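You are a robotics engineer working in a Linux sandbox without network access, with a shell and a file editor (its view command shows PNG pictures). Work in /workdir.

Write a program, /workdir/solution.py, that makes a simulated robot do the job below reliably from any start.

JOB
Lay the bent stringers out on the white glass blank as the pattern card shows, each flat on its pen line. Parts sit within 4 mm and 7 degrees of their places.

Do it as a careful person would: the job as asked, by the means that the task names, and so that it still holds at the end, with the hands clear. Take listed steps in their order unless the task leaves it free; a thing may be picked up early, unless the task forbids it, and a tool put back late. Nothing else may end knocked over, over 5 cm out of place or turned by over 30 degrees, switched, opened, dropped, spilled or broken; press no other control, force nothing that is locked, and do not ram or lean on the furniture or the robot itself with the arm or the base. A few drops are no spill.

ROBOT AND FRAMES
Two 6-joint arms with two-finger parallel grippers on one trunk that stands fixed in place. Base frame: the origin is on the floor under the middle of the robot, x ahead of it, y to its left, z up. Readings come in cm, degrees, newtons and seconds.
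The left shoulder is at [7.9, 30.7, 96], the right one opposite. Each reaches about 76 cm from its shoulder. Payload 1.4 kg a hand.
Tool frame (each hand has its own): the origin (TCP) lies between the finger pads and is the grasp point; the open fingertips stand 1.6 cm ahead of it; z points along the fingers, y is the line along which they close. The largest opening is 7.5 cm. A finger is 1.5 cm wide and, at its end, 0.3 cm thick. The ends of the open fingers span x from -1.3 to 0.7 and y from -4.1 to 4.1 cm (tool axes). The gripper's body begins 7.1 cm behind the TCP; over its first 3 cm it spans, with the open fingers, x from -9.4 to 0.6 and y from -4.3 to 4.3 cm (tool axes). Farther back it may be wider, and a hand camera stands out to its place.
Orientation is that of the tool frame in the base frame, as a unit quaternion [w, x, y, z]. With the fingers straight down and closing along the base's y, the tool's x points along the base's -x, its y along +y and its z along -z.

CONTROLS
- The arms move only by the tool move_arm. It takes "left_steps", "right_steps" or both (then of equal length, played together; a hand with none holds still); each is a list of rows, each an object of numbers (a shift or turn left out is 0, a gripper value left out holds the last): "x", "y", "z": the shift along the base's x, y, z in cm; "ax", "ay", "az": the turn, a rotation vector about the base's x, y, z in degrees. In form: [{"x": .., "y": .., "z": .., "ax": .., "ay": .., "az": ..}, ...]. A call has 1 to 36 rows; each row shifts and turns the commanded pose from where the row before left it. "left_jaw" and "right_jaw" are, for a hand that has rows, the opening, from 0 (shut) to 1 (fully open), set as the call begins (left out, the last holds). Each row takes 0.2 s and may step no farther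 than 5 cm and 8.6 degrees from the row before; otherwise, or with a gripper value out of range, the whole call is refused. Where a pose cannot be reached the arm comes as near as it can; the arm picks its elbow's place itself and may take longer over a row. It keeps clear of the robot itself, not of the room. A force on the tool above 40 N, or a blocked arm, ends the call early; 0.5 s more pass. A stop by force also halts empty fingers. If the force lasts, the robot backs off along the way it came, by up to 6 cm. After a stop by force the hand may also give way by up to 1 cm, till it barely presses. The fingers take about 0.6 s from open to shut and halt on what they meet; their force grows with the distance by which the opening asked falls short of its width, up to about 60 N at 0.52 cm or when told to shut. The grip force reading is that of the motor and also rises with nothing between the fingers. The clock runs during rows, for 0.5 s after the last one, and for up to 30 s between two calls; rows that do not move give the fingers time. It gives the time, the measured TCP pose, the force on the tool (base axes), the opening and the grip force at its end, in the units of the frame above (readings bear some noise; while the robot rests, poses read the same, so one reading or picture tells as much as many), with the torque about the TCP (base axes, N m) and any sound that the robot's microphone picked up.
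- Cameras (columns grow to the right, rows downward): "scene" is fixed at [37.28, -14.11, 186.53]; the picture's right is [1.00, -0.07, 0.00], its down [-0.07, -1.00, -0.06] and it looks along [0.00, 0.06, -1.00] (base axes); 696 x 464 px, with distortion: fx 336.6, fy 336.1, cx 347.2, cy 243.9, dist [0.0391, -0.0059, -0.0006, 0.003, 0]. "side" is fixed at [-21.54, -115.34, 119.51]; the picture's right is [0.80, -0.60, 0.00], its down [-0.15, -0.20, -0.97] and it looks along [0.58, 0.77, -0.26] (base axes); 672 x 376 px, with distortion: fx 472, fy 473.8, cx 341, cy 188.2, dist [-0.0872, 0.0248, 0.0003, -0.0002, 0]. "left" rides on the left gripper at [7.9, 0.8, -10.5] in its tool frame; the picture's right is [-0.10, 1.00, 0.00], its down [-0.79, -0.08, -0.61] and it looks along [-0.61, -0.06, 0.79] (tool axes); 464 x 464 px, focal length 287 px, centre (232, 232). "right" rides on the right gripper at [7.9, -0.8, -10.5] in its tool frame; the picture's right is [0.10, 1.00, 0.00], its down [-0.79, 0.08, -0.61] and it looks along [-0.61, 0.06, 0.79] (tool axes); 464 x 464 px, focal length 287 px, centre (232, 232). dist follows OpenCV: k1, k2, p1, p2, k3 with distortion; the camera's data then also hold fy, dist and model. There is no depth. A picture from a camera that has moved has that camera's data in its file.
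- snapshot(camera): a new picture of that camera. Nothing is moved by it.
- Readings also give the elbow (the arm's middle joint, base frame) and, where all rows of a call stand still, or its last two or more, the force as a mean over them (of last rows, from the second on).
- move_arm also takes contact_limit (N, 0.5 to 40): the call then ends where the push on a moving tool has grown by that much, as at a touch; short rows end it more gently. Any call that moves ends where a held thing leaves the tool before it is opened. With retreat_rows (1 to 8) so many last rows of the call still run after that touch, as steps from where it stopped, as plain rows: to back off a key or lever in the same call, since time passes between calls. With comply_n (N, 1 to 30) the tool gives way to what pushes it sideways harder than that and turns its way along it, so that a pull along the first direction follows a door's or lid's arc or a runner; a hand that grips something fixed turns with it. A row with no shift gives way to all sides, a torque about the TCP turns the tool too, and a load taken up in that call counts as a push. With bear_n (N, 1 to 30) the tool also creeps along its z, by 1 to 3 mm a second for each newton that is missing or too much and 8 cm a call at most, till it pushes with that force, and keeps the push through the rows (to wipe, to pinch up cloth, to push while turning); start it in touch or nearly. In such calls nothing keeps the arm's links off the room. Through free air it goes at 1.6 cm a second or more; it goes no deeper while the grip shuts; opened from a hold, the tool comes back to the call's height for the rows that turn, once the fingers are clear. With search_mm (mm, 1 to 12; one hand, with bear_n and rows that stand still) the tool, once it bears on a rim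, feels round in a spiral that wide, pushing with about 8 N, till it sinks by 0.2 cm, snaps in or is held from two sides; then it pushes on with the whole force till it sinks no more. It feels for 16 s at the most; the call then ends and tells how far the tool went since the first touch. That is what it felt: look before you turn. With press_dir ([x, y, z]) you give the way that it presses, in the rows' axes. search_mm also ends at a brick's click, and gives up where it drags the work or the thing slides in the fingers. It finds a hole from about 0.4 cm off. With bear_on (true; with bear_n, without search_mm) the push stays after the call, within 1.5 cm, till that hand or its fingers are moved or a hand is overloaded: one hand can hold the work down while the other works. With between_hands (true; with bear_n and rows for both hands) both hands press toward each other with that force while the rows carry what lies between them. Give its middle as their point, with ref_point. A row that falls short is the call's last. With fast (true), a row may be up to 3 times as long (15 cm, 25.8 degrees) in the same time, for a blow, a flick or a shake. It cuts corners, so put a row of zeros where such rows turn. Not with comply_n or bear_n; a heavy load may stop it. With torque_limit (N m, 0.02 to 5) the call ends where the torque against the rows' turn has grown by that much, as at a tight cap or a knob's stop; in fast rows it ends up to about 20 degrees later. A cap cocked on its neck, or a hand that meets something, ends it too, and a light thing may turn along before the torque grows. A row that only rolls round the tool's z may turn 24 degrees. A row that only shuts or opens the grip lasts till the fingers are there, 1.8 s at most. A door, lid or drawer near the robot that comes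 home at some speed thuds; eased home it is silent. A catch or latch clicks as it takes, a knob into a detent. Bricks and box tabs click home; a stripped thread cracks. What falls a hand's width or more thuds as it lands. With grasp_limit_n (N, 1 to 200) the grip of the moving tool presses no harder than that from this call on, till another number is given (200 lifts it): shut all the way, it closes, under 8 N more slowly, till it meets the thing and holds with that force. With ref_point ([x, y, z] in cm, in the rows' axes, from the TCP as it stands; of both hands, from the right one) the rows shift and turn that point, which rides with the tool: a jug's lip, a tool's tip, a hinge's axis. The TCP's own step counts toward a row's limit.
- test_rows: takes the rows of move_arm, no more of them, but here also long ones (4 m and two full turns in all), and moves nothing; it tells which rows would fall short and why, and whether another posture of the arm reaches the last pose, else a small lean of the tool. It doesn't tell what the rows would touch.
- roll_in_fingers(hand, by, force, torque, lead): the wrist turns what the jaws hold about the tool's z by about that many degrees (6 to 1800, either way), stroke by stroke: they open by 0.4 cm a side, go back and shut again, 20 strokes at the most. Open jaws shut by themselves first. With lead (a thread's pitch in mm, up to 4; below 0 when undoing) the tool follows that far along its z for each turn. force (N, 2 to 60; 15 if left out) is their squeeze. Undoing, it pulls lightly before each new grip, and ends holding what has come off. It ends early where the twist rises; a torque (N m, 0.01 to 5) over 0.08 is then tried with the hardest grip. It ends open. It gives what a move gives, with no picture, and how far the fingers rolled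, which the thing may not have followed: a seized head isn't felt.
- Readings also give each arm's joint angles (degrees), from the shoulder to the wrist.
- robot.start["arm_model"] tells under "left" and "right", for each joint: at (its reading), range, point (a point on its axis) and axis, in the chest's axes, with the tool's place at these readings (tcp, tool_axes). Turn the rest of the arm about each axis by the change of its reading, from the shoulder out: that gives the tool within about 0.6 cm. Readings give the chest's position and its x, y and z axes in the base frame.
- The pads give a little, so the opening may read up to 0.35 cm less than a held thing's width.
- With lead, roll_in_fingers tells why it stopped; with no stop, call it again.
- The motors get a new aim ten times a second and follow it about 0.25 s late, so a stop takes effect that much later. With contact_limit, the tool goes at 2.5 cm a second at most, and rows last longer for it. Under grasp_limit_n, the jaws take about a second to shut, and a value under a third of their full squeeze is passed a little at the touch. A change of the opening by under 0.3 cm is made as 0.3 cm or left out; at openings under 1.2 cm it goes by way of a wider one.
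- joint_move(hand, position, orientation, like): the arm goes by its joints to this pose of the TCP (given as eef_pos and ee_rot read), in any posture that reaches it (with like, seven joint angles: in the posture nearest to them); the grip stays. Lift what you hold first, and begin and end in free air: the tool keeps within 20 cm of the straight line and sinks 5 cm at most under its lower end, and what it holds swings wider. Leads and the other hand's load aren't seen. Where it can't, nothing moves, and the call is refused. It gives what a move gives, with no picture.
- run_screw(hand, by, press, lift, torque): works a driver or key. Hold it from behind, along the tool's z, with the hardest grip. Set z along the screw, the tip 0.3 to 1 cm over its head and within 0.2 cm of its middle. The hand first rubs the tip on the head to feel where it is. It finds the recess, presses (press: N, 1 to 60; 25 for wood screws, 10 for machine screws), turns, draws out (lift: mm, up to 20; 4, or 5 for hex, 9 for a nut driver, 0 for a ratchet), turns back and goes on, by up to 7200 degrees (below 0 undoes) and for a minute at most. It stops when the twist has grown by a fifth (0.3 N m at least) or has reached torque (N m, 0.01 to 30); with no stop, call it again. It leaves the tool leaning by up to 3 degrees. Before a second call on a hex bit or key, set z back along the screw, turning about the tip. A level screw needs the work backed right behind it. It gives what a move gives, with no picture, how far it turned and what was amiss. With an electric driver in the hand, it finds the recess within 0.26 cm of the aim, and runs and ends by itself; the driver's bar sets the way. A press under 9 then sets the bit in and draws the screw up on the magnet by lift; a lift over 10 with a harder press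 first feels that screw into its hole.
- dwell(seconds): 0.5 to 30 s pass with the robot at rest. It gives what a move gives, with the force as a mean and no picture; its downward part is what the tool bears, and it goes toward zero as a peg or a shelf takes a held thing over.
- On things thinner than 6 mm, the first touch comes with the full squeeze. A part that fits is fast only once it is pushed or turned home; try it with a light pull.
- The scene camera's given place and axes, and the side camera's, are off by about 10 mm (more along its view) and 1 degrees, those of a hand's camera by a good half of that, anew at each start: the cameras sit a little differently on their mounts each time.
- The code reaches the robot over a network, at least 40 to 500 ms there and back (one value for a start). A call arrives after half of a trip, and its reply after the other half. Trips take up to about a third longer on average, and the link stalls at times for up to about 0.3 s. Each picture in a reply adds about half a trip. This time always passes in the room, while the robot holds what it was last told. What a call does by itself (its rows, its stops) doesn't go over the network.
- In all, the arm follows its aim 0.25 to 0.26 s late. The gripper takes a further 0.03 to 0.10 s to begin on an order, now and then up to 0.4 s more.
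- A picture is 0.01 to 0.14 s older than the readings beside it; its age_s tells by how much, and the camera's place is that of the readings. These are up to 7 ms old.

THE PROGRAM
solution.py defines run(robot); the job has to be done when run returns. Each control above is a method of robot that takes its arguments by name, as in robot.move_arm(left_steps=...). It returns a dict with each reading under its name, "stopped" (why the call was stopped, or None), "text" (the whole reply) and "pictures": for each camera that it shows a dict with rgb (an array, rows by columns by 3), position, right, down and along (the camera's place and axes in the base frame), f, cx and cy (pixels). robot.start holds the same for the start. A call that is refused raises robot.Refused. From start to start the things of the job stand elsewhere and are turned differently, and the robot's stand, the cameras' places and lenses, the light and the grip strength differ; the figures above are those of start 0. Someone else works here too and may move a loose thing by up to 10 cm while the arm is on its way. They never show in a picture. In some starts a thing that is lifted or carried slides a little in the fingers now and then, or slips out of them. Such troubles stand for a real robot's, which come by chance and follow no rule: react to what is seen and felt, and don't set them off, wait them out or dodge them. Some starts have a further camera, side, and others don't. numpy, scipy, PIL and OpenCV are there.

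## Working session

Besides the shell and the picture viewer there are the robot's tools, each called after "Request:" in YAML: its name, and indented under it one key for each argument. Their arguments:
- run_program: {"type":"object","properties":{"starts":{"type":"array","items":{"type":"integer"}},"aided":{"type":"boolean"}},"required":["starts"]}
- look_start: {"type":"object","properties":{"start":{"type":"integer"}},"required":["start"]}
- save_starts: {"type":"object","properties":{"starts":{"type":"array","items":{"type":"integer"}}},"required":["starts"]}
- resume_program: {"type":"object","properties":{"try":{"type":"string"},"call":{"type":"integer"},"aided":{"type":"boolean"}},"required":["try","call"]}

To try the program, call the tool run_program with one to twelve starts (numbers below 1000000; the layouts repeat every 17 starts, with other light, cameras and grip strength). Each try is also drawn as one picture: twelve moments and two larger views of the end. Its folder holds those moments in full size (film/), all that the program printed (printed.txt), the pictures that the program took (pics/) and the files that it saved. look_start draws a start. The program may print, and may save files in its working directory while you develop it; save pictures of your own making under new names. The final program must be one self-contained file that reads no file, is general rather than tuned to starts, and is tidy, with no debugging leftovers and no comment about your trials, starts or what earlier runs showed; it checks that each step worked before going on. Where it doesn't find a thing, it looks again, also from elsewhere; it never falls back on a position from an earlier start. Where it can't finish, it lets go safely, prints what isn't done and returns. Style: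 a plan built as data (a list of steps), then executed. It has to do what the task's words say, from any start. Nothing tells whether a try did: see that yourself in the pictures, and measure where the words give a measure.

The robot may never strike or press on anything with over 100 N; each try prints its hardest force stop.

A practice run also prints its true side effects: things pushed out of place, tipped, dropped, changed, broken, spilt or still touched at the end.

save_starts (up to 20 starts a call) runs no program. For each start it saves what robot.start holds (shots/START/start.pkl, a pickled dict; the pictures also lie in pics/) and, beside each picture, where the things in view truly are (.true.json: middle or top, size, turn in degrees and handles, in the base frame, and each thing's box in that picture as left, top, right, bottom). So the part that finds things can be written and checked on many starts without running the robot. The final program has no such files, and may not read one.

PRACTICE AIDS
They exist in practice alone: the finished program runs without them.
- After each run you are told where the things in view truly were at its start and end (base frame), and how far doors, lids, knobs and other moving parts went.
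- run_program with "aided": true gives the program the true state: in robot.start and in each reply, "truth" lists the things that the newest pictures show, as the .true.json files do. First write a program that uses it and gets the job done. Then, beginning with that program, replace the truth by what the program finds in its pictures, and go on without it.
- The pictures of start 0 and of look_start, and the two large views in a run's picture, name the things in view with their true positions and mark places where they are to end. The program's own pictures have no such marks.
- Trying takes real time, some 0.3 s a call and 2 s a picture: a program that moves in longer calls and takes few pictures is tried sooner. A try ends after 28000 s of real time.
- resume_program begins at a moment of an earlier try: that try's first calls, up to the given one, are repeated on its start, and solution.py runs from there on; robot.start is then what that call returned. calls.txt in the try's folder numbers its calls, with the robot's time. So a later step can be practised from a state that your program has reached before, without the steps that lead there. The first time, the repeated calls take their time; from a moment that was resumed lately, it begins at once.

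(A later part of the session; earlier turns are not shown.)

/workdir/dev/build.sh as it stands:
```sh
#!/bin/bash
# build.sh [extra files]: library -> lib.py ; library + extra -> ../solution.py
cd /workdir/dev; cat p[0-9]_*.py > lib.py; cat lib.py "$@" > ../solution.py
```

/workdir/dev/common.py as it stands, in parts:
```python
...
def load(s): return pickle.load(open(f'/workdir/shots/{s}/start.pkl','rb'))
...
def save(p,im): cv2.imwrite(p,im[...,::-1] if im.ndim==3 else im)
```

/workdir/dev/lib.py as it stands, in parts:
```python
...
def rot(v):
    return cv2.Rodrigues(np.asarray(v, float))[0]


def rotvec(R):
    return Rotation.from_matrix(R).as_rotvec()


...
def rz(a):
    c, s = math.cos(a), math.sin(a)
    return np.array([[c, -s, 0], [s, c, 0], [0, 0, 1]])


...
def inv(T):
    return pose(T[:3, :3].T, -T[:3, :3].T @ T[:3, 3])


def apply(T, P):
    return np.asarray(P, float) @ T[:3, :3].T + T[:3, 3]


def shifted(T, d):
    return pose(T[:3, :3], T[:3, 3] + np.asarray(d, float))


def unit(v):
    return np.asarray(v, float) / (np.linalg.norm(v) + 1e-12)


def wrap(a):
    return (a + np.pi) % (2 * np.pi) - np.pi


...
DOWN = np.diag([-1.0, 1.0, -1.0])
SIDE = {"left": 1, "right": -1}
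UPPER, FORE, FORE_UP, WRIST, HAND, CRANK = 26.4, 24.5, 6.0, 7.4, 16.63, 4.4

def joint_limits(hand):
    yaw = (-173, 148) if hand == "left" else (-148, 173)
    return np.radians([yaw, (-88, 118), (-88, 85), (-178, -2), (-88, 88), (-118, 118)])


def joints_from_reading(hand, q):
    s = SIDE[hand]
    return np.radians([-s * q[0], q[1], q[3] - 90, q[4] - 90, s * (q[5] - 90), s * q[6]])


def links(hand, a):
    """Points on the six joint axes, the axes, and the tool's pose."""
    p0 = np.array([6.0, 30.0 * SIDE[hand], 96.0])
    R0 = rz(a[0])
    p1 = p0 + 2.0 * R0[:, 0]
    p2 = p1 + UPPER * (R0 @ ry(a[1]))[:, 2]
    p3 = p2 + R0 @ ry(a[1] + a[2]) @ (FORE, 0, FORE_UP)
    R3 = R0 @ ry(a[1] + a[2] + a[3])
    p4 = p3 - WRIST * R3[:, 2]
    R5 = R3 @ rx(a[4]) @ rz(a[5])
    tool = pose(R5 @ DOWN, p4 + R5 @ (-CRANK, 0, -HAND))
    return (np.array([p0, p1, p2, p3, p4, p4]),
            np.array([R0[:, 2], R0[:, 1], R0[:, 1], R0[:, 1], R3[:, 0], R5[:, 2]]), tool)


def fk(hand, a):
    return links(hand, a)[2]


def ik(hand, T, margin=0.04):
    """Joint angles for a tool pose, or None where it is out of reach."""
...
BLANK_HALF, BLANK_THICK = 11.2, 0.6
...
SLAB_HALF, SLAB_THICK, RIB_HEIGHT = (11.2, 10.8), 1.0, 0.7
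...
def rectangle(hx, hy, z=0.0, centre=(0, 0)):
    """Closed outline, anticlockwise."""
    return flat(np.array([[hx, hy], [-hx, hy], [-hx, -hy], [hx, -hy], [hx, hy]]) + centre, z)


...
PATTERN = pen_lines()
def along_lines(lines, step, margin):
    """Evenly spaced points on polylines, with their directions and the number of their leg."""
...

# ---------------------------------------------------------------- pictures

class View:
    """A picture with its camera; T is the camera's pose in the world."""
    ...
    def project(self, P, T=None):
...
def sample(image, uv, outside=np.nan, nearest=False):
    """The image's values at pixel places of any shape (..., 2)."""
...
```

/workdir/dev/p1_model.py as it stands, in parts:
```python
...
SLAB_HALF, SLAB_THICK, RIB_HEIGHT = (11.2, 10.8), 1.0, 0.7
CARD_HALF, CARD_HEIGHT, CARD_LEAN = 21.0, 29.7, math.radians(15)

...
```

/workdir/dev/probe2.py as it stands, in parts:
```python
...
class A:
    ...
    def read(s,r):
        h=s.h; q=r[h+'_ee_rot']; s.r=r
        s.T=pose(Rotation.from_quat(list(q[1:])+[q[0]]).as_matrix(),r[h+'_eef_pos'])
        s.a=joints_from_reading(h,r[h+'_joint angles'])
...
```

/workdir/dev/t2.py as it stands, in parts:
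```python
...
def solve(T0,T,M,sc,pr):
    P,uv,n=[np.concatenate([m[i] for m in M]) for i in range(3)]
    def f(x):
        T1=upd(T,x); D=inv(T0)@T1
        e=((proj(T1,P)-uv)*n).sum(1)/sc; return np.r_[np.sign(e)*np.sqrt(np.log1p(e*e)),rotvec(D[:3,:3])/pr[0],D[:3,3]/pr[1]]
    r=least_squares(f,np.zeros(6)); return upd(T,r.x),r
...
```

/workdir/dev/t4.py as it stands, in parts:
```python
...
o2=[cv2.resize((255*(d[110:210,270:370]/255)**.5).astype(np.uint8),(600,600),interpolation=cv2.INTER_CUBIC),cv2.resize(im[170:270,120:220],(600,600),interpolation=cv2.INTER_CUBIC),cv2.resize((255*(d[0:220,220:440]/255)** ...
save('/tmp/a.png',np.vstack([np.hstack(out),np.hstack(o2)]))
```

```bash
cd /workdir/runs; for d in 005_*; do echo $d; tail -n +2 $d/printed.txt | cut -c1-200; done
```

```text
005_start0
Traceback (most recent call last):
  File "solution.py", line 346, in run
    m.go(park[h])
    ~~~~^^^^^^^^^
  File "solution.py", line 324, in go
    return s.play([fk(s.h,a) for a in joint_path(s.h,a0,a1)]+[T]*still,**k)
                                      ~~~~~~~~~~^^^^^^^^^^^
  File "solution.py", line 302, in joint_path
    probe = [fk(hand, a + (b - a) * t) for t in np.linspace(0, 1, 9)]
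                           ~~^~~
TypeError: unsupported operand type(s) for -: 'float' and 'NoneType'
005_start1
Traceback (most recent call last):
  File "solution.py", line 346, in run
    m.go(park[h])
    ~~~~^^^^^^^^^
  File "solution.py", line 324, in go
    return s.play([fk(s.h,a) for a in joint_path(s.h,a0,a1)]+[T]*still,**k)
                                      ~~~~~~~~~~^^^^^^^^^^^
  File "solution.py", line 302, in joint_path
    probe = [fk(hand, a + (b - a) * t) for t in np.linspace(0, 1, 9)]
                           ~~^~~
TypeError: unsupported operand type(s) for -: 'float' and 'NoneType'
005_start10
005_start15
005_start2
Traceback (most recent call last):
  File "solution.py", line 346, in run
    m.go(park[h])
    ~~~~^^^^^^^^^
  File "solution.py", line 324, in go
    return s.play([fk(s.h,a) for a in joint_path(s.h,a0,a1)]+[T]*still,**k)
                                      ~~~~~~~~~~^^^^^^^^^^^
  File "solution.py", line 302, in joint_path
    probe = [fk(hand, a + (b - a) * t) for t in np.linspace(0, 1, 9)]
                           ~~^~~
TypeError: unsupported operand type(s) for -: 'float' and 'NoneType'
005_start3
005_start8
Traceback (most recent call last):
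  File "solution.py", line 344, in run
    m.go(T); r=robot.snapshot(camera=h); log['truth'].append(r['truth'])
    ~~~~^^^
  File "solution.py", line 324, in go
    return s.play([fk(s.h,a) for a in joint_path(s.h,a0,a1)]+[T]*still,**k)
                                      ~~~~~~~~~~^^^^^^^^^^^
  File "solution.py", line 302, in joint_path
    probe = [fk(hand, a + (b - a) * t) for t in np.linspace(0, 1, 9)]
                           ~~^~~
TypeError: unsupported operand type(s) for -: 'float' and 'NoneType'
005_start9
Traceback (most recent call last):
  File "solution.py", line 344, in run
    m.go(T); r=robot.snapshot(camera=h); log['truth'].append(r['truth'])
    ~~~~^^^
  File "solution.py", line 324, in go
    return s.play([fk(s.h,a) for a in joint_path(s.h,a0,a1)]+[T]*still,**k)
                                      ~~~~~~~~~~^^^^^^^^^^^
  File "solution.py", line 302, in joint_path
    probe = [fk(hand, a + (b - a) * t) for t in np.linspace(0, 1, 9)]
                           ~~^~~
TypeError: unsupported operand type(s) for -: 'float' and 'NoneType'
```

```bash
cd /workdir/dev; python3 - <<'E'
s=open('p0_kin.py').read()
i=s.index('def ik(')
s=s[:i]+'''def ik(hand, T):
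    """Joint angles for a tool pose, and how far (radians) they stay from the nearest limit."""
    R5 = T[:3, :3] @ DOWN
    w = T[:3, 3] + R5 @ (CRANK, 0, HAND) - (6.0, 30.0 * SIDE[hand], 96.0)
    yaw = math.atan2(w[1], w[0])
    M = rz(-yaw) @ R5
    side = -math.asin(max(-1.0, min(1.0, M[1, 2])))
    pitch = math.atan2(M[0, 2], M[2, 2])
    roll = math.atan2(M[1, 0], M[1, 1])
    r = math.hypot(w[0], w[1]) - 2.0 + WRIST * math.sin(pitch)
    z = w[2] + WRIST * math.cos(pitch)
    fore = math.hypot(FORE, FORE_UP)
    beyond = math.hypot(r, z) - (UPPER + fore - 0.001)
    d = max(math.hypot(r, z) - max(beyond, 0), 3.0)
    shoulder = math.atan2(r, z) - math.acos((UPPER ** 2 + d * d - fore ** 2) / (2 * UPPER * d))
    slope = math.atan2(z - UPPER * math.cos(shoulder), r - UPPER * math.sin(shoulder))
    elbow = math.atan2(FORE_UP, FORE) - slope - shoulder
    a = np.array([yaw, shoulder, elbow, pitch - shoulder - elbow, side, roll])
    limits = LIMITS[hand]
    return a, min((a - limits[:, 0]).min(), (limits[:, 1] - a).min(), -0.08 * beyond)


def gravity_torques(points, axes, tool):
    """The torque (N m) that the arm's own weight puts on each joint."""
    places = np.array([(points[1] + points[2]) / 2, (points[2] + points[3]) / 2, (points[3] + points[4]) / 2,
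                       apply(tool, (-CRANK, 0, -15)), apply(tool, (-3.5, 0, -9))])
    arms = places[None] - points[:, None]
    turning = arms[..., 0] * axes[:, 1:2] - arms[..., 1] * axes[:, 0:1]
    return np.triu(turning * (1.47, 0.98, 0.47, 0.4, 0.7), -1).sum(1) * 0.0981
'''
i=s.index('def joint_limits'); j=s.index('def joints_from_reading'); k=s.index('def links')
s=s[:i].rstrip()+'''
LIMITS = {hand: np.radians([yaw, (-88, 118), (-88, 85), (-178, -2), (-88, 88), (-118, 118)])
          for hand, yaw in (("left", (-173, 148)), ("right", (-148, 173)))}


'''+s[k:]
s=s.replace('''def unit(v):''','''def twist(x):
    """The pose for a rotation vector and a shift."""
    return pose(rot(x[:3]), x[3:6])


def adjoint(T):
    """Carries a small turn and shift from the frame T to the world's origin."""
    R = T[:3, :3]
    return np.block([[R, np.zeros((3, 3))], [np.cross(T[:3, 3], R.T).T, R]])


def unit(v):''')
s=s.replace('''def wrap(a):''','''def units(V):
    return V / (np.linalg.norm(V, axis=-1, keepdims=True) + 1e-12)


def wrap(a):''')
open('p0_kin.py','w').write(s)
E
cat >> p2_view.py <<'E'


class Across:
    """Cuts through a picture, square to given 3D lines, in steps of half a pixel."""

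    def __init__(self, view, P, ways, reach, T=None, spread=2):
        self.view = view
        self.uv = view.project(P, T)
        along = units(view.project(P + 0.05 * ways, T) - self.uv)
        self.normal = np.c_[-along[:, 1], along[:, 0]]
        self.offsets = np.arange(-2 * reach, 2 * reach + 1) / 2
        self.line = self.uv[:, None] + self.normal[:, None] * self.offsets[:, None]
        self.places = self.line[:, :, None] + along[:, None, None] * np.arange(-spread, spread + 1)[:, None]

    def sums(self, image, blind):
        """Running sums of the image and of its blind pixels along each cut."""
        values = sample(image, self.places, 0).mean(2)
        unseen = sample(blind, self.line, 1, True) > 0
        return [np.cumsum(np.pad(v, ((0, 0), (1, 0))), 1, dtype=np.float32) for v in (values, unseen)]

    def window(self, sums, first, last):
        """The mean from first to last (in steps, for each cut) round every place; nan where blind."""
        k = np.arange(len(self.offsets))
        low, high = k + np.reshape(first, (-1, 1)), k + np.reshape(last, (-1, 1)) + 1
        outside = (low < 0) | (high > len(k))
        rows = np.arange(len(self.uv))[:, None]
        total, unseen = (s[rows, np.clip(high, 0, len(k))] - s[rows, np.clip(low, 0, len(k))] for s in sums)
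        return np.where(outside | (unseen > 0), np.nan, total / (high - low))

    def band(self, sums, width):
        """How far a band of that width (pixels) stands out above both its sides, and above their mean."""
        h = np.clip(np.round(width - 0.5), 1, 24).astype(int)
        middle = self.window(sums, -h, h)
        left, right = self.window(sums, -h - 5, -h - 3), self.window(sums, h + 3, h + 5)
        return middle - np.maximum(left, right), middle - (left + right) / 2

    def peaks(self, response, allowed, reach):
        """For each cut the offset and height of the best peak within reach; height 0 where there is none."""
        r = np.nan_to_num(response, nan=np.inf)
        peak = np.zeros(r.shape, bool)
        peak[:, 1:-1] = (r[:, 1:-1] >= r[:, :-2]) & (r[:, 1:-1] > r[:, 2:]) & np.isfinite(r[:, 1:-1])
        near = np.abs(self.offsets) / np.reshape(reach, (-1, 1))
        merit = np.where(peak & allowed & (near <= 1), response * (1 - 0.4 * near), 0)
        rows, j = np.arange(len(r)), np.clip(merit.argmax(1), 1, r.shape[1] - 2)
        a, b, c = (np.where(merit[rows, j] > 0, response[rows, j + d], 0) for d in (-1, 0, 1))
        return self.offsets[j] + 0.25 * (a - c) / np.minimum(a - 2 * b + c, -1e-9), b


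def pixel_jacobian(view, T, P, normal):
    """How far points move along their picture normals for a small turn and shift about the world's origin."""
    Q = (P - T[:3, 3]) @ T[:3, :3]
    n = normal * view.f / Q[:, 2:]
    g = np.c_[n, -(n * Q[:, :2]).sum(1) / Q[:, 2]] @ T[:3, :3].T
    return np.c_[np.cross(P, g), g]
E
cat > p3_world.py <<'E'


# ------------------------------------ where the cameras and large things are

JAW = 7.5
TIP = 1.6
PLANAR = [2, 3, 4]


def finger_outline(side, opening):
    """Convex pieces of one finger in the tool frame."""
    levels = [(1.55, -0.55, 0.55, 0.27), (-0.7, -2.1, 0.8, 0.85), (-3.0, -3.8, 1.0, 2.2), (-6.0, -6.0, 1.35, 4.2)]
    rings = [[(x, side * (opening / 2 + y), z) for x in (back, front) for y in (0, thick)]
             for z, back, front, thick in levels]
    return [np.array(a + b) for a, b in zip(rings, rings[1:])]


def fill_hull(mask, uv):
    hull = cv2.convexHull(np.round(np.clip(uv, -2000, 2000) * 8).astype(np.int32))
    cv2.fillConvexPoly(mask, hull, 1, shift=3)


class Thing:
    """A large thing with straight edges that the cameras find their bearings by."""

    def __init__(self, T, free, spread, outline, contrast):
        self.base, self.free, self.spread = T, free, np.array(spread, float)
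        self.outline, self.contrast = along_lines([outline], 0.8, 0.6)[:2], contrast
        self.pen, self.ribs, self.index = None, [], None

    def marks(self, eye):
        """What shows from an eye in the thing's frame: (points, ways, band's span or None, contrast, weight)."""
        marks = [(*self.outline, None, self.contrast, 0.5 if self.ribs else 0.25)]
        if self.pen is not None:
            marks.append((*self.pen, np.zeros(3), 0.03, 1.0))
        if self.ribs:
            P, ways, _ = along_lines([rectangle(hx, hy, RIB_HEIGHT / 2, (x, y)) for x, y, hx, hy in self.ribs], 0.9, 0.25)
            facing = ((eye - P) * np.cross(ways, (0, 0, 1))).sum(1) > 1.0
            marks.append((P[facing], ways[facing], np.array([0, 0, RIB_HEIGHT]), 0.12, 0.7))
        return marks


class World:
    """A Kalman filter over both arms' joint errors, their cameras' mounts and the large things' poses."""

    ARM_SPREAD = np.r_[[0.025] * 6, 0, 0.001, 0.002, 0.008, 0.01, 0, [0.012] * 3, [0.5] * 3] + 1e-6
    PLAY = np.radians([0.12, 0.12, 0.15, 0.2, 0.25, 0.25])

    def __init__(self, mounts):
        self.nominal = mounts
        self.things = {}
        self.arm = {"left": 1 + np.arange(18), "right": 19 + np.arange(18)}
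        self.x = np.zeros(37)
        self.P = np.diag(np.r_[0.4, self.ARM_SPREAD, self.ARM_SPREAD] ** 2)

    def put(self, name, thing):
        """Adds a thing, or forgets all that was known of its pose."""
        if name in self.things:
            thing.index = self.things[name].index
        else:
            thing.index = len(self.x) + np.arange(len(thing.free))
            self.x, self.P = np.pad(self.x, (0, len(thing.free))), np.pad(self.P, (0, len(thing.free)))
        self.x[thing.index], self.P[thing.index], self.P[:, thing.index] = 0, 0, 0
        self.P[thing.index, thing.index] = thing.spread ** 2
        self.things[name] = thing

    def pose(self, name, x=None):
        thing, change = self.things[name], np.zeros(6)
        change[thing.free] = (self.x if x is None else x)[thing.index]
        return thing.base @ twist(change)

    def mount(self, hand, x=None):
        return self.nominal[hand] @ twist((self.x if x is None else x)[self.arm[hand][12:]])

    def tool(self, hand, a, x=None):
        """The true pose of the tool at the joint readings a."""
        x = self.x if x is None else x
        e = x[self.arm[hand]]
        return shifted(fk(hand, a + e[:6] + e[6:12] * gravity_torques(*links(hand, a))), (0, 0, x[0]))

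    def reading_for(self, hand, T):
        """The pose that the arm reads when its tool is truly at T."""
        e = self.x[self.arm[hand]]
        a = ik(hand, shifted(T, (0, 0, -self.x[0])))[0]
        return fk(hand, a - e[:6] - e[6:12] * gravity_torques(*links(hand, a - e[:6])))

    def camera_model(self, view, x):
        """The camera's pose by the joints, its change with the state, and the spread that play adds."""
        points, axes, tool = links(view.hand, view.joints)
        T = self.tool(view.hand, view.joints, x) @ self.mount(view.hand, x)
        joints = np.vstack([axes.T, np.cross(points, axes).T])
        A = np.zeros((6, len(x)))
        A[5, 0] = 1
        A[:, self.arm[view.hand]] = np.hstack([joints, joints * gravity_torques(points, axes, tool), adjoint(T)])
        play = np.hstack([joints * self.PLAY * view.slack, adjoint(T) * np.r_[[0.0005] * 3, [0.03] * 3]])
        back = np.linalg.inv(adjoint(T))
        return T, A, back @ play @ play.T @ back.T

    def hide_fingers(self, view, margin):
        mask = np.zeros(view.log.shape, np.uint8)
        mount = self.mount(view.hand)
        for side in (1, -1):
            for piece in finger_outline(side, view.opening):
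                fill_hull(mask, view.project(piece, mount))
        body = [(x, y, z) for x in (-9, 1.4) for y in (-1, 1) for z in (-5.7, -9.0)]
        fill_hull(mask, view.project(np.array(body) * (1, 4.6 + view.opening / 2, 1), mount))
        view.hidden = cv2.dilate(mask, cv2.getStructuringElement(cv2.MORPH_ELLIPSE, (2 * margin + 1,) * 2))

    def covered(self, name, P, eye):
        """Whether the blank or a slab lies between the eye and points of a lower thing."""
        hidden = np.zeros(len(P), bool)
        for other in self.things:
            if other != name and other not in ("mat", "card"):
                T = inv(self.pose(other))
                Q, E = apply(T, P), apply(T, eye)
                through = Q + (E - Q) * (-Q[:, 2:] / (E[2] - Q[:, 2:]))
                hidden |= (Q[:, 2] < -0.2) & (np.minimum(abs(through[:, :2]).max(1), abs(Q[:, :2]).max(1)) < 11.7)
        return hidden

    def edges(self, view, name, T, thing_pose, reach_of):
        """Looks for a thing's marks near where they should show; also counts those that should."""
        found, due = [], 0
        for local, ways, span, contrast, weight in self.things[name].marks(apply(inv(thing_pose), T[:3, 3])):
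            P, ways = apply(thing_pose, local), ways @ thing_pose[:3, :3].T
            far = np.linalg.norm(P - T[:3, 3], axis=1)
            show = (sample(view.hidden, view.project(P, T), 1, True) == 0) & ((P - T[:3, 3]) @ T[:3, 2] > 3) & (far < 55)
            if name in ("mat", "card"):
                show &= ~self.covered(name, P, T[:3, 3])
            if not show.any():
                continue
            local, P, ways = local[show], P[show], ways[show]
            normal = Across(view, P, ways, 0, T).normal
            reach = reach_of(pixel_jacobian(view, T, P, normal))
            if span is None:
                depth = np.clip(reach / 2, 3, 20).astype(int)
                cut = Across(view, P, ways, int(reach.max() + depth.max() / 2) + 2, T)
                sums = cut.sums(view.log, view.hidden)
                response = cut.window(sums, -depth, -1) - cut.window(sums, 1, depth)
                allowed = response > contrast
                weight = weight * np.minimum(1, 5 / depth)
            else:
                width = abs(((view.project(P + span / 2, T) - view.project(P - span / 2, T)) * normal).sum(1))
                cut = Across(view, P, ways, int(min(reach.max(), 12) + width.max() / 2) + 5, T)
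                least, response = cut.band(cut.sums(-view.log, view.hidden), width)
                allowed = (least > contrast) & (reach < 12)[:, None]
                weight = weight * np.minimum(1, 3 / (width + 0.1))
            offset, height = cut.peaks(response, allowed, reach)
            ok = height > 0
            due += len(P)
            found.append(np.c_[local, cut.uv + cut.normal * offset[:, None], cut.normal, weight, reach][ok])
        return (np.vstack(found) if found else np.zeros((0, 9))), due

    def locate(self, view, learn=True):
        """Sets the view's true pose from the edges in it; gives each thing's (edges that fit, edges due)."""
        n = len(self.x)
        x, own = self.x.copy(), np.zeros(6)
        prior = np.zeros((n + 6, n + 6))
        prior[:n, :n], prior[n:, n:] = np.linalg.inv(self.P), np.linalg.inv(self.camera_model(view, x)[2])
        self.hide_fingers(view, 4 if self.P[self.arm[view.hand][15], self.arm[view.hand][15]] < 0.02 else 22)

        def relative(name):
            T, A, _ = self.camera_model(view, x)
            T = T @ twist(own)
            G = -np.hstack([A, adjoint(T)])
            G[:, self.things[name].index] += adjoint(self.pose(name, x))[:, self.things[name].free]
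            return T, G

        spread, fit = np.linalg.inv(prior), {}
        for _ in range(8):
            seen = {}
            for name in self.things:
                T, G = relative(name)
                C = G @ spread @ G.T
                seen[name] = self.edges(view, name, T, self.pose(name, x),
                                        lambda J: np.clip(2.5 * np.sqrt(((J @ C) * J).sum(1)), 2.5, 60))
            for narrowing in (2, 4, 6):
                H, g = prior.copy(), prior @ np.r_[x - self.x, own]
                for name, (E, due) in seen.items():
                    T, G = relative(name)
                    P = apply(self.pose(name, x), E[:, :3])
                    r = ((view.project(P, T) - E[:, 3:5]) * E[:, 5:7]).sum(1)
                    w = E[:, 7] ** 2 / (1 + (r / np.maximum(E[:, 8] / narrowing, 0.6)) ** 2) ** 2
                    J = pixel_jacobian(view, T, P, E[:, 5:7])
                    H += G.T @ (J.T @ (J * w[:, None])) @ G
                    g += G.T @ (J.T @ (w * r))
                    fit[name] = int((abs(r) < 1.2).sum()), due
                step = np.linalg.solve(H, -g)
                x, own = x + step[:n], own + step[n:]
            settled = np.linalg.inv(H)
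            if all(len(E) == 0 or np.percentile(E[:, 8], 75) < 3 for E, _ in seen.values()):
                break
            spread = 0.2 * spread + settled
        view.T = self.camera_model(view, x)[0] @ twist(own)
        view.doubt = settled[n:, n:]
        if learn:
            self.x, self.P = x, settled[:n, :n]
        return fit


def blank_at(T, spread=1.0, pen=True):
    thing = Thing(T, list(range(6)), [0.012, 0.012, 0.04 * spread, 2 * spread, 2 * spread, 0.15],
                  rectangle(BLANK_HALF, BLANK_HALF), 0.3)
    thing.pen = along_lines([line for _, line in PATTERN], 0.5, 0.35)[:2] if pen else None
    return thing


def slab_at(T, ribs=(), spread=1.0):
    thing = Thing(T, PLANAR, [0.04 * spread, 2 * spread, 2 * spread], rectangle(*SLAB_HALF), 0.3)
    thing.ribs = list(ribs)
    return thing


def hand_view(picture, hand, opening, mount):
    view = View(picture)
    view.hand, view.opening, view.slack = hand, opening, 1.0
    view.joints = ik(hand, view.T @ inv(mount))[0]
    return view


def read_pose(reply, hand):
    q = reply[hand + "_ee_rot"]
    return pose(Rotation.from_quat([*q[1:], q[0]]).as_matrix(), reply[hand + "_eef_pos"])
E
sed -i '/^JAW = 7.5/d;/^TIP = 1.6/d' p5_arm.py
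./build.sh; cat > t6.py <<'E'
from lib import *; from common import save; import pickle,time,sys
np.set_printoptions(precision=2,suppress=True,linewidth=170)
def topv(v,T,half,ppc,z):
    g=(np.arange(int(2*half*ppc))+.5)/ppc-half; X,Y=np.meshgrid(g,-g)
    uv=v.project(apply(T,np.stack([X,Y,X*0+z],-1))); im=sample(v.rgb.astype(np.float32),uv); im[sample(v.hidden,uv,1,True)>0]=np.nan; return im
out=[]
for s in (3,10):
    L=pickle.load(open(f'../runs/005_start{s}/log.pkl','rb'))
    mounts={h:inv(read_pose(L['start'],h))@View(L['start']['pictures'][h]).T for h in SIDE}
    W=World(mounts); l,b,r=L['layout']
    W.put('blank',blank_at(pose(rz(b[2]-np.pi/2),(b[0],b[1],74.85)),pen=False))
    for n,q in (('left',l),('right',r)): W.put(n,slab_at(pose(rz(q[2]-np.pi/2),(q[0],q[1],75))))
    V=[hand_view(e['pic'],e['h'],e['w'],mounts[e['h']]) for e in L['views']]
    t=time.time()
    for v in V: f=W.locate(v)
    for v in V: f=W.locate(v,False); print(f,end=' ') if s==3 and v in V[::4] else 0
    print(time.time()-t)
    for n in W.things: T=W.pose(n); print(n,T[:3,3],np.degrees(rotvec(T[:3,:3])))
    for n in SIDE:
        im=np.nanmedian([topv(v,W.pose(n),12,30,.7) for v in V if v.hand==n],0); im=np.nan_to_num(im).astype(np.uint8)
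        for k in range(25):
            for j in range(25): cv2.circle(im,(k*30,j*30),1,(255,0,0) if (k%6 or j%6) else (0,0,255),-1)
        out.append(im)
save('/tmp/a.png',np.vstack([np.hstack(out[:2]),np.hstack(out[2:])]))
E
python3 t6.py 2>&1 | grep -v Warn
```

```text
{'blank': (76, 77), 'left': (35, 36), 'right': (34, 37)} {'blank': (0, 0), 'left': (42, 43), 'right': (0, 0)} {'blank': (69, 70), 'left': (0, 0), 'right': (37, 40)} {'blank': (18, 18), 'left': (0, 0), 'right': (41, 41)} {'blank': (16, 17), 'left': (0, 0), 'right': (49, 51)} 2.6126949787139893
blank [ 42.47 -13.    74.85] [ -0.13   0.16 -90.7 ]
left [40.19 15.39 75.  ] [ -0.    -0.   -94.89]
right [ 40.9  -40.47  75.  ] [  0.    0.  -86.6]
2.687800168991089
blank [ 42.98 -11.43  74.95] [   0.28   -0.01 -108.18]
left [44.81 17.41 75.  ] [ -0.   -0.  -91.2]
right [ 43.58 -39.39  75.  ] [ -0.    -0.   -91.34]
```

View /tmp/a.png

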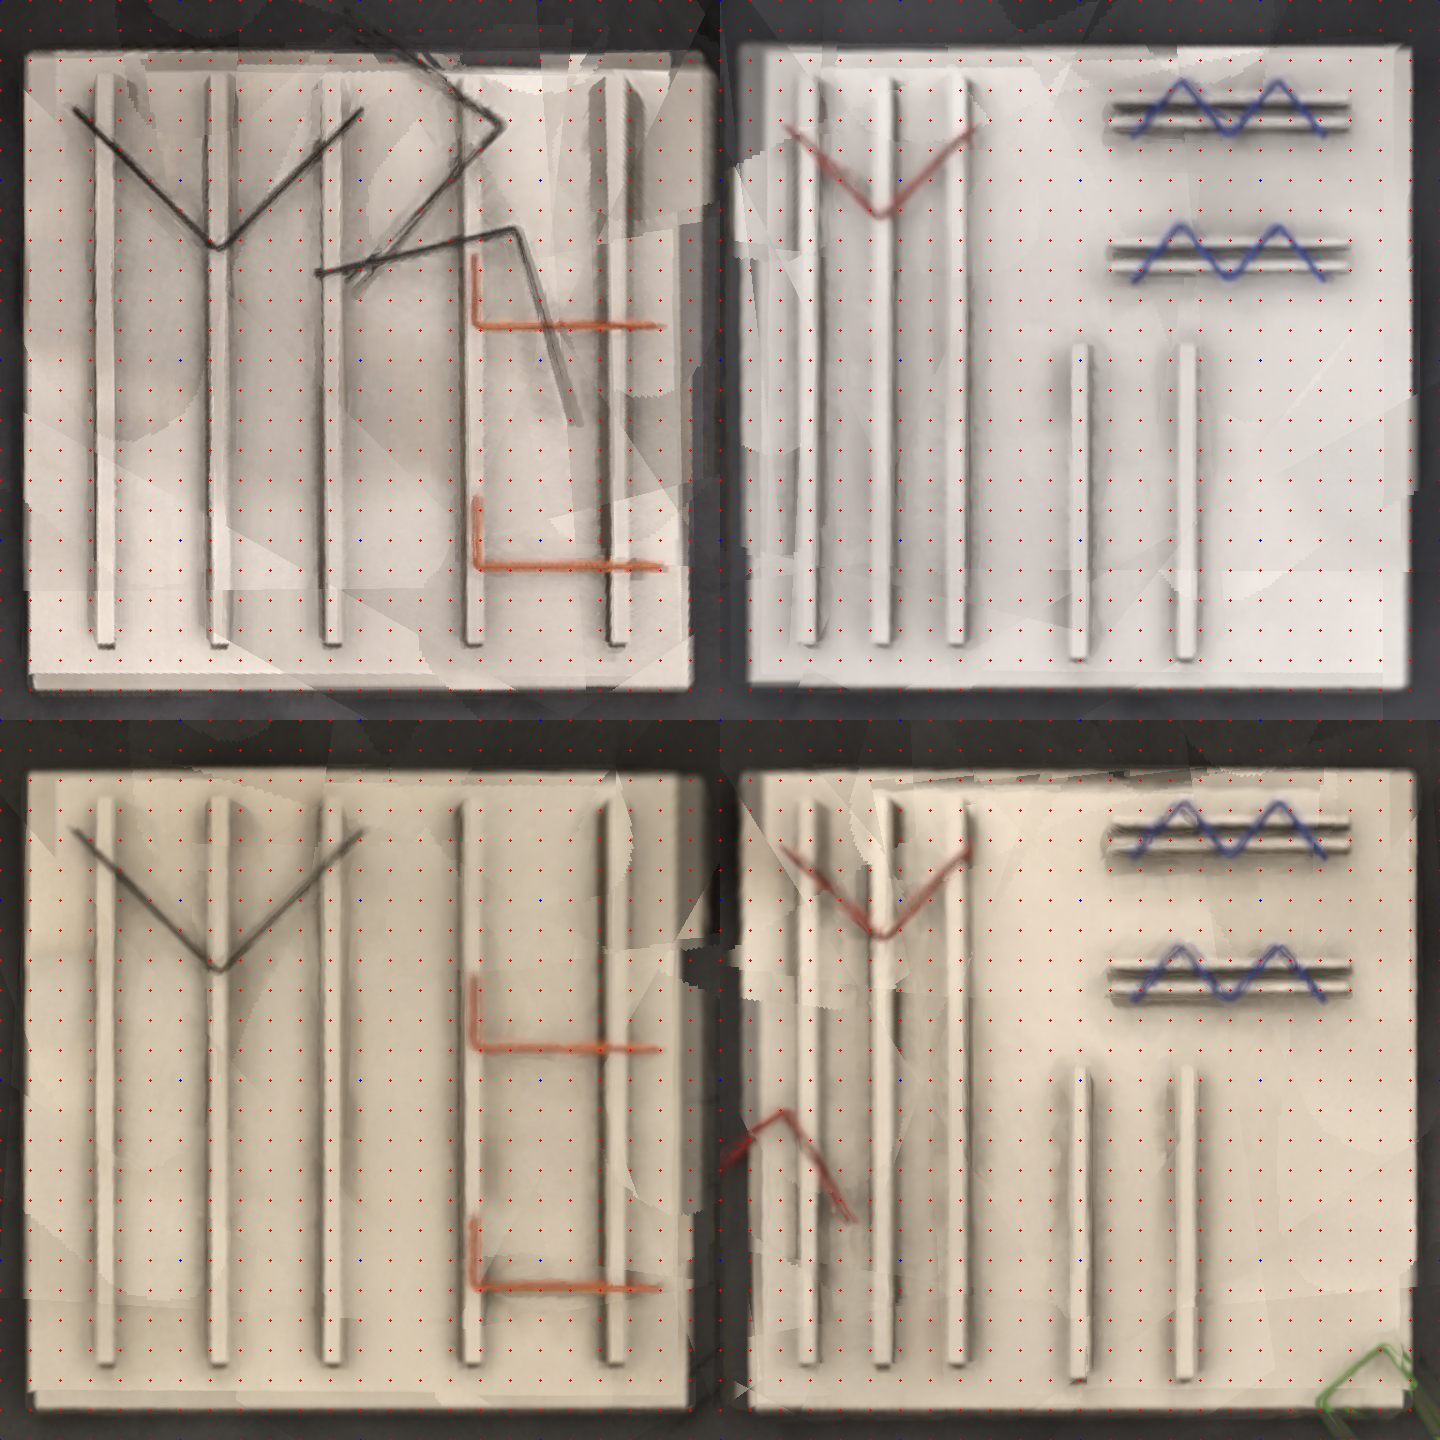

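```bash
cd /workdir/dev; python3 - <<'E'
s=open('p1_model.py').read()
s=s.replace('''CARD_HALF,''','''RIBS = [[(x, 0, 0.3, 9.5) for x in (-8.5, -4.7, -0.9, 3.8, 8.6)],
        [(x, 0, 0.3, 9.5) for x in (-9.1, -6.6, -4.1)] + [(x, -4.75, 0.3, 5.25) for x in (0, 3.55)]
        + [(5.0, y, 4.0, 0.2) for y in (3.2, 4.0, 8.0, 8.8)]]
CARD_HALF,''',1)
open('p1_model.py','w').write(s)
E
./build.sh; cat > t7.py <<'E'
from lib import *; from common import save; import pickle,time,sys
from t6 import topv
E
sed -i 's/^out=\[\]/if __name__!="__main__": raise SystemExit\nout=[]/' t6.py
cat > devlib.py <<'E'
from lib import *; from common import save; import pickle,time,sys,glob,warnings
warnings.simplefilter('ignore')
np.set_printoptions(precision=2,suppress=True,linewidth=170)
def topv(v,T,half,ppc,z):
    g=(np.arange(int(2*half*ppc))+.5)/ppc-half; X,Y=np.meshgrid(g,-g)
    uv=v.project(apply(T,np.stack([X,Y,X*0+z],-1))); im=sample(v.rgb.astype(np.float32),uv); im[sample(v.hidden,uv,1,True)>0]=np.nan; return im
E
cat > t7.py <<'E'
from devlib import *
acc={}; ims=[]
for s,byaw in ((3,0),(10,np.pi/2),(15,0)):
    L=pickle.load(open(f'../runs/005_start{s}/log.pkl','rb'))
    mounts={h:inv(read_pose(L['start'],h))@View(L['start']['pictures'][h]).T for h in SIDE}
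    W=World(mounts); l,b,r=L['layout']
    W.put('blank',blank_at(pose(rz(b[2]-np.pi/2+byaw),(b[0],b[1],74.85))))
    for k,(n,q) in enumerate((('left',l),('right',r))): W.put(n,slab_at(pose(rz(q[2]-np.pi/2),(q[0],q[1],75)),RIBS[k]))
    V=[hand_view(e['pic'],e['h'],e['w'],mounts[e['h']]) for e in L['views']]
    t=time.time()
    for v in V: f=W.locate(v)
    tot={}
    for v in V:
        f=W.locate(v,False)
        for n in f: tot[n]=tot.get(n,0)+np.array(f[n])
        for n in SIDE:
            T=W.pose(n); E,_=W.edges(v,n,v.T,T,lambda J:np.full(len(J),4.))
            if len(E)==0: continue
            d=np.c_[(E[:,3:5]-v.centre)/v.f,np.ones(len(E))]@(inv(T)@v.T)[:3,:3].T; o=(inv(T)@v.T)[:3,3]; X=o+d*((E[:,2:3]-o[2])/d[:,2:])
            for p,x in zip(E[:,:3],X):
                if p[2]==0:
                    ax=0 if abs(abs(p[0])-11.2)<1e-6 else 1; acc.setdefault((n,'out',ax,round(p[ax],2)),[]).append(x[ax]); continue
                for (cx,cy,hx,hy) in W.things[n].ribs:
                    if abs(abs(p[0]-cx)-hx)<1e-6 and abs(p[1]-cy)<hy: acc.setdefault((n,'rib',0,round(p[0],2)),[]).append(x[0])
                    if abs(abs(p[1]-cy)-hy)<1e-6 and abs(p[0]-cx)<hx: acc.setdefault((n,'rib',1,round(p[1],2)),[]).append(x[1])
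    print(tot,time.time()-t)
    for n in W.things: T=W.pose(n); print(n,T[:3,3],np.degrees(rotvec(T[:3,:3])))
    if s<15:
        T=pose(rz(-np.pi/2),(*((W.pose('blank')[:2,3]) if s==3 else (49,-11.5)),74.2)); im=np.nan_to_num(np.nanmedian([topv(v,T,22,20,0) for v in V],0)); im=(255*(im/255)**.6).astype(np.uint8)
        for k in range(45):
            for j in range(45): cv2.circle(im,(k*20,j*20),0,(255,0,0) if ((k-22)%5 or (j-22)%5) else (0,0,255),-1)
        ims.append(im)
save('/tmp/a.png',np.hstack(ims))
print([(k[0][0]+k[1][0],k[2],float(k[3]),round(float(np.median(v)),2),len(v)) for k,v in sorted(acc.items())])
E
python3 t7.py
```

```text
{'blank': array([2402, 2889]), 'left': array([ 971, 1062]), 'right': array([1128, 1310])} 2.0632174015045166
blank [ 42.59 -13.1   74.84] [ -0.22   0.19 -91.02]
left [40.46 15.35 75.  ] [ -0.    -0.   -95.17]
right [ 40.95 -40.6   75.  ] [  0.     0.   -86.91]
{'blank': array([2388, 2713]), 'left': array([817, 953]), 'right': array([1093, 1242])} 1.834601640701294
blank [ 43.1  -11.31  75.  ] [  0.51  -0.39 -17.98]
left [44.82 17.61 75.  ] [ -0.    -0.   -91.07]
right [ 43.77 -39.31  75.  ] [ -0.    -0.   -91.11]
{'blank': array([2224, 2487]), 'left': array([ 892, 1002]), 'right': array([ 957, 1067])} 1.9600582122802734
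blank [ 28.22 -16.5   74.88] [ -0.39   0.41 -91.24]
left [30.7  15.02 75.  ] [  0.     0.   -76.96]
right [ 30.55 -50.51  75.  ] [ -0.   -0.  -94.2]
[('lo', 0, -11.2, -11.2, 259), ('lo', 0, 11.2, 11.22, 358), ('lo', 1, -10.8, -10.81, 297), ('lo', 1, 10.8, 10.79, 294), ('lr', 0, -8.8, -8.81, 110), ('lr', 0, -8.2, -8.2, 19), ('lr', 0, -5.0, -5.0, 181), ('lr', 0, -4.4, -4.4, 77), ('lr', 0, -1.2, -1.2, 244), ('lr', 0, -0.6, -0.6, 111), ('lr', 0, 3.5, 3.5, 262), ('lr', 0, 4.1, 4.11, 121), ('lr', 0, 8.3, 8.29, 176), ('lr', 0, 8.9, 8.9, 125), ('lr', 1, -9.5, -9.45, 74), ('ro', 0, -11.2, -11.23, 405), ('ro', 0, 11.2, 11.21, 245), ('ro', 1, -10.8, -10.8, 329), ('ro', 1, 10.8, 10.84, 267), ('rr', 0, -9.4, -9.4, 171), ('rr', 0, -8.8, -8.8, 131), ('rr', 0, -6.9, -6.89, 147), ('rr', 0, -6.3, -6.3, 178), ('rr', 0, -4.4, -4.41, 148), ('rr', 0, -3.8, -3.81, 249), ('rr', 0, -0.3, -0.3, 71), ('rr', 0, 0.3, 0.28, 128), ('rr', 0, 1.0, 1.06, 40), ('rr', 0, 3.25, 3.29, 50), ('rr', 0, 3.85, 3.88, 95), ('rr', 0, 9.0, 8.95, 17), ('rr', 1, -10.0, -9.95, 36), ('rr', 1, -9.5, -9.43, 65), ('rr', 1, 3.0, 2.98, 129), ('rr', 1, 3.8, 3.77, 121), ('rr', 1, 7.8, 7.78, 118), ('rr', 1, 8.6, 8.56, 107)]
```

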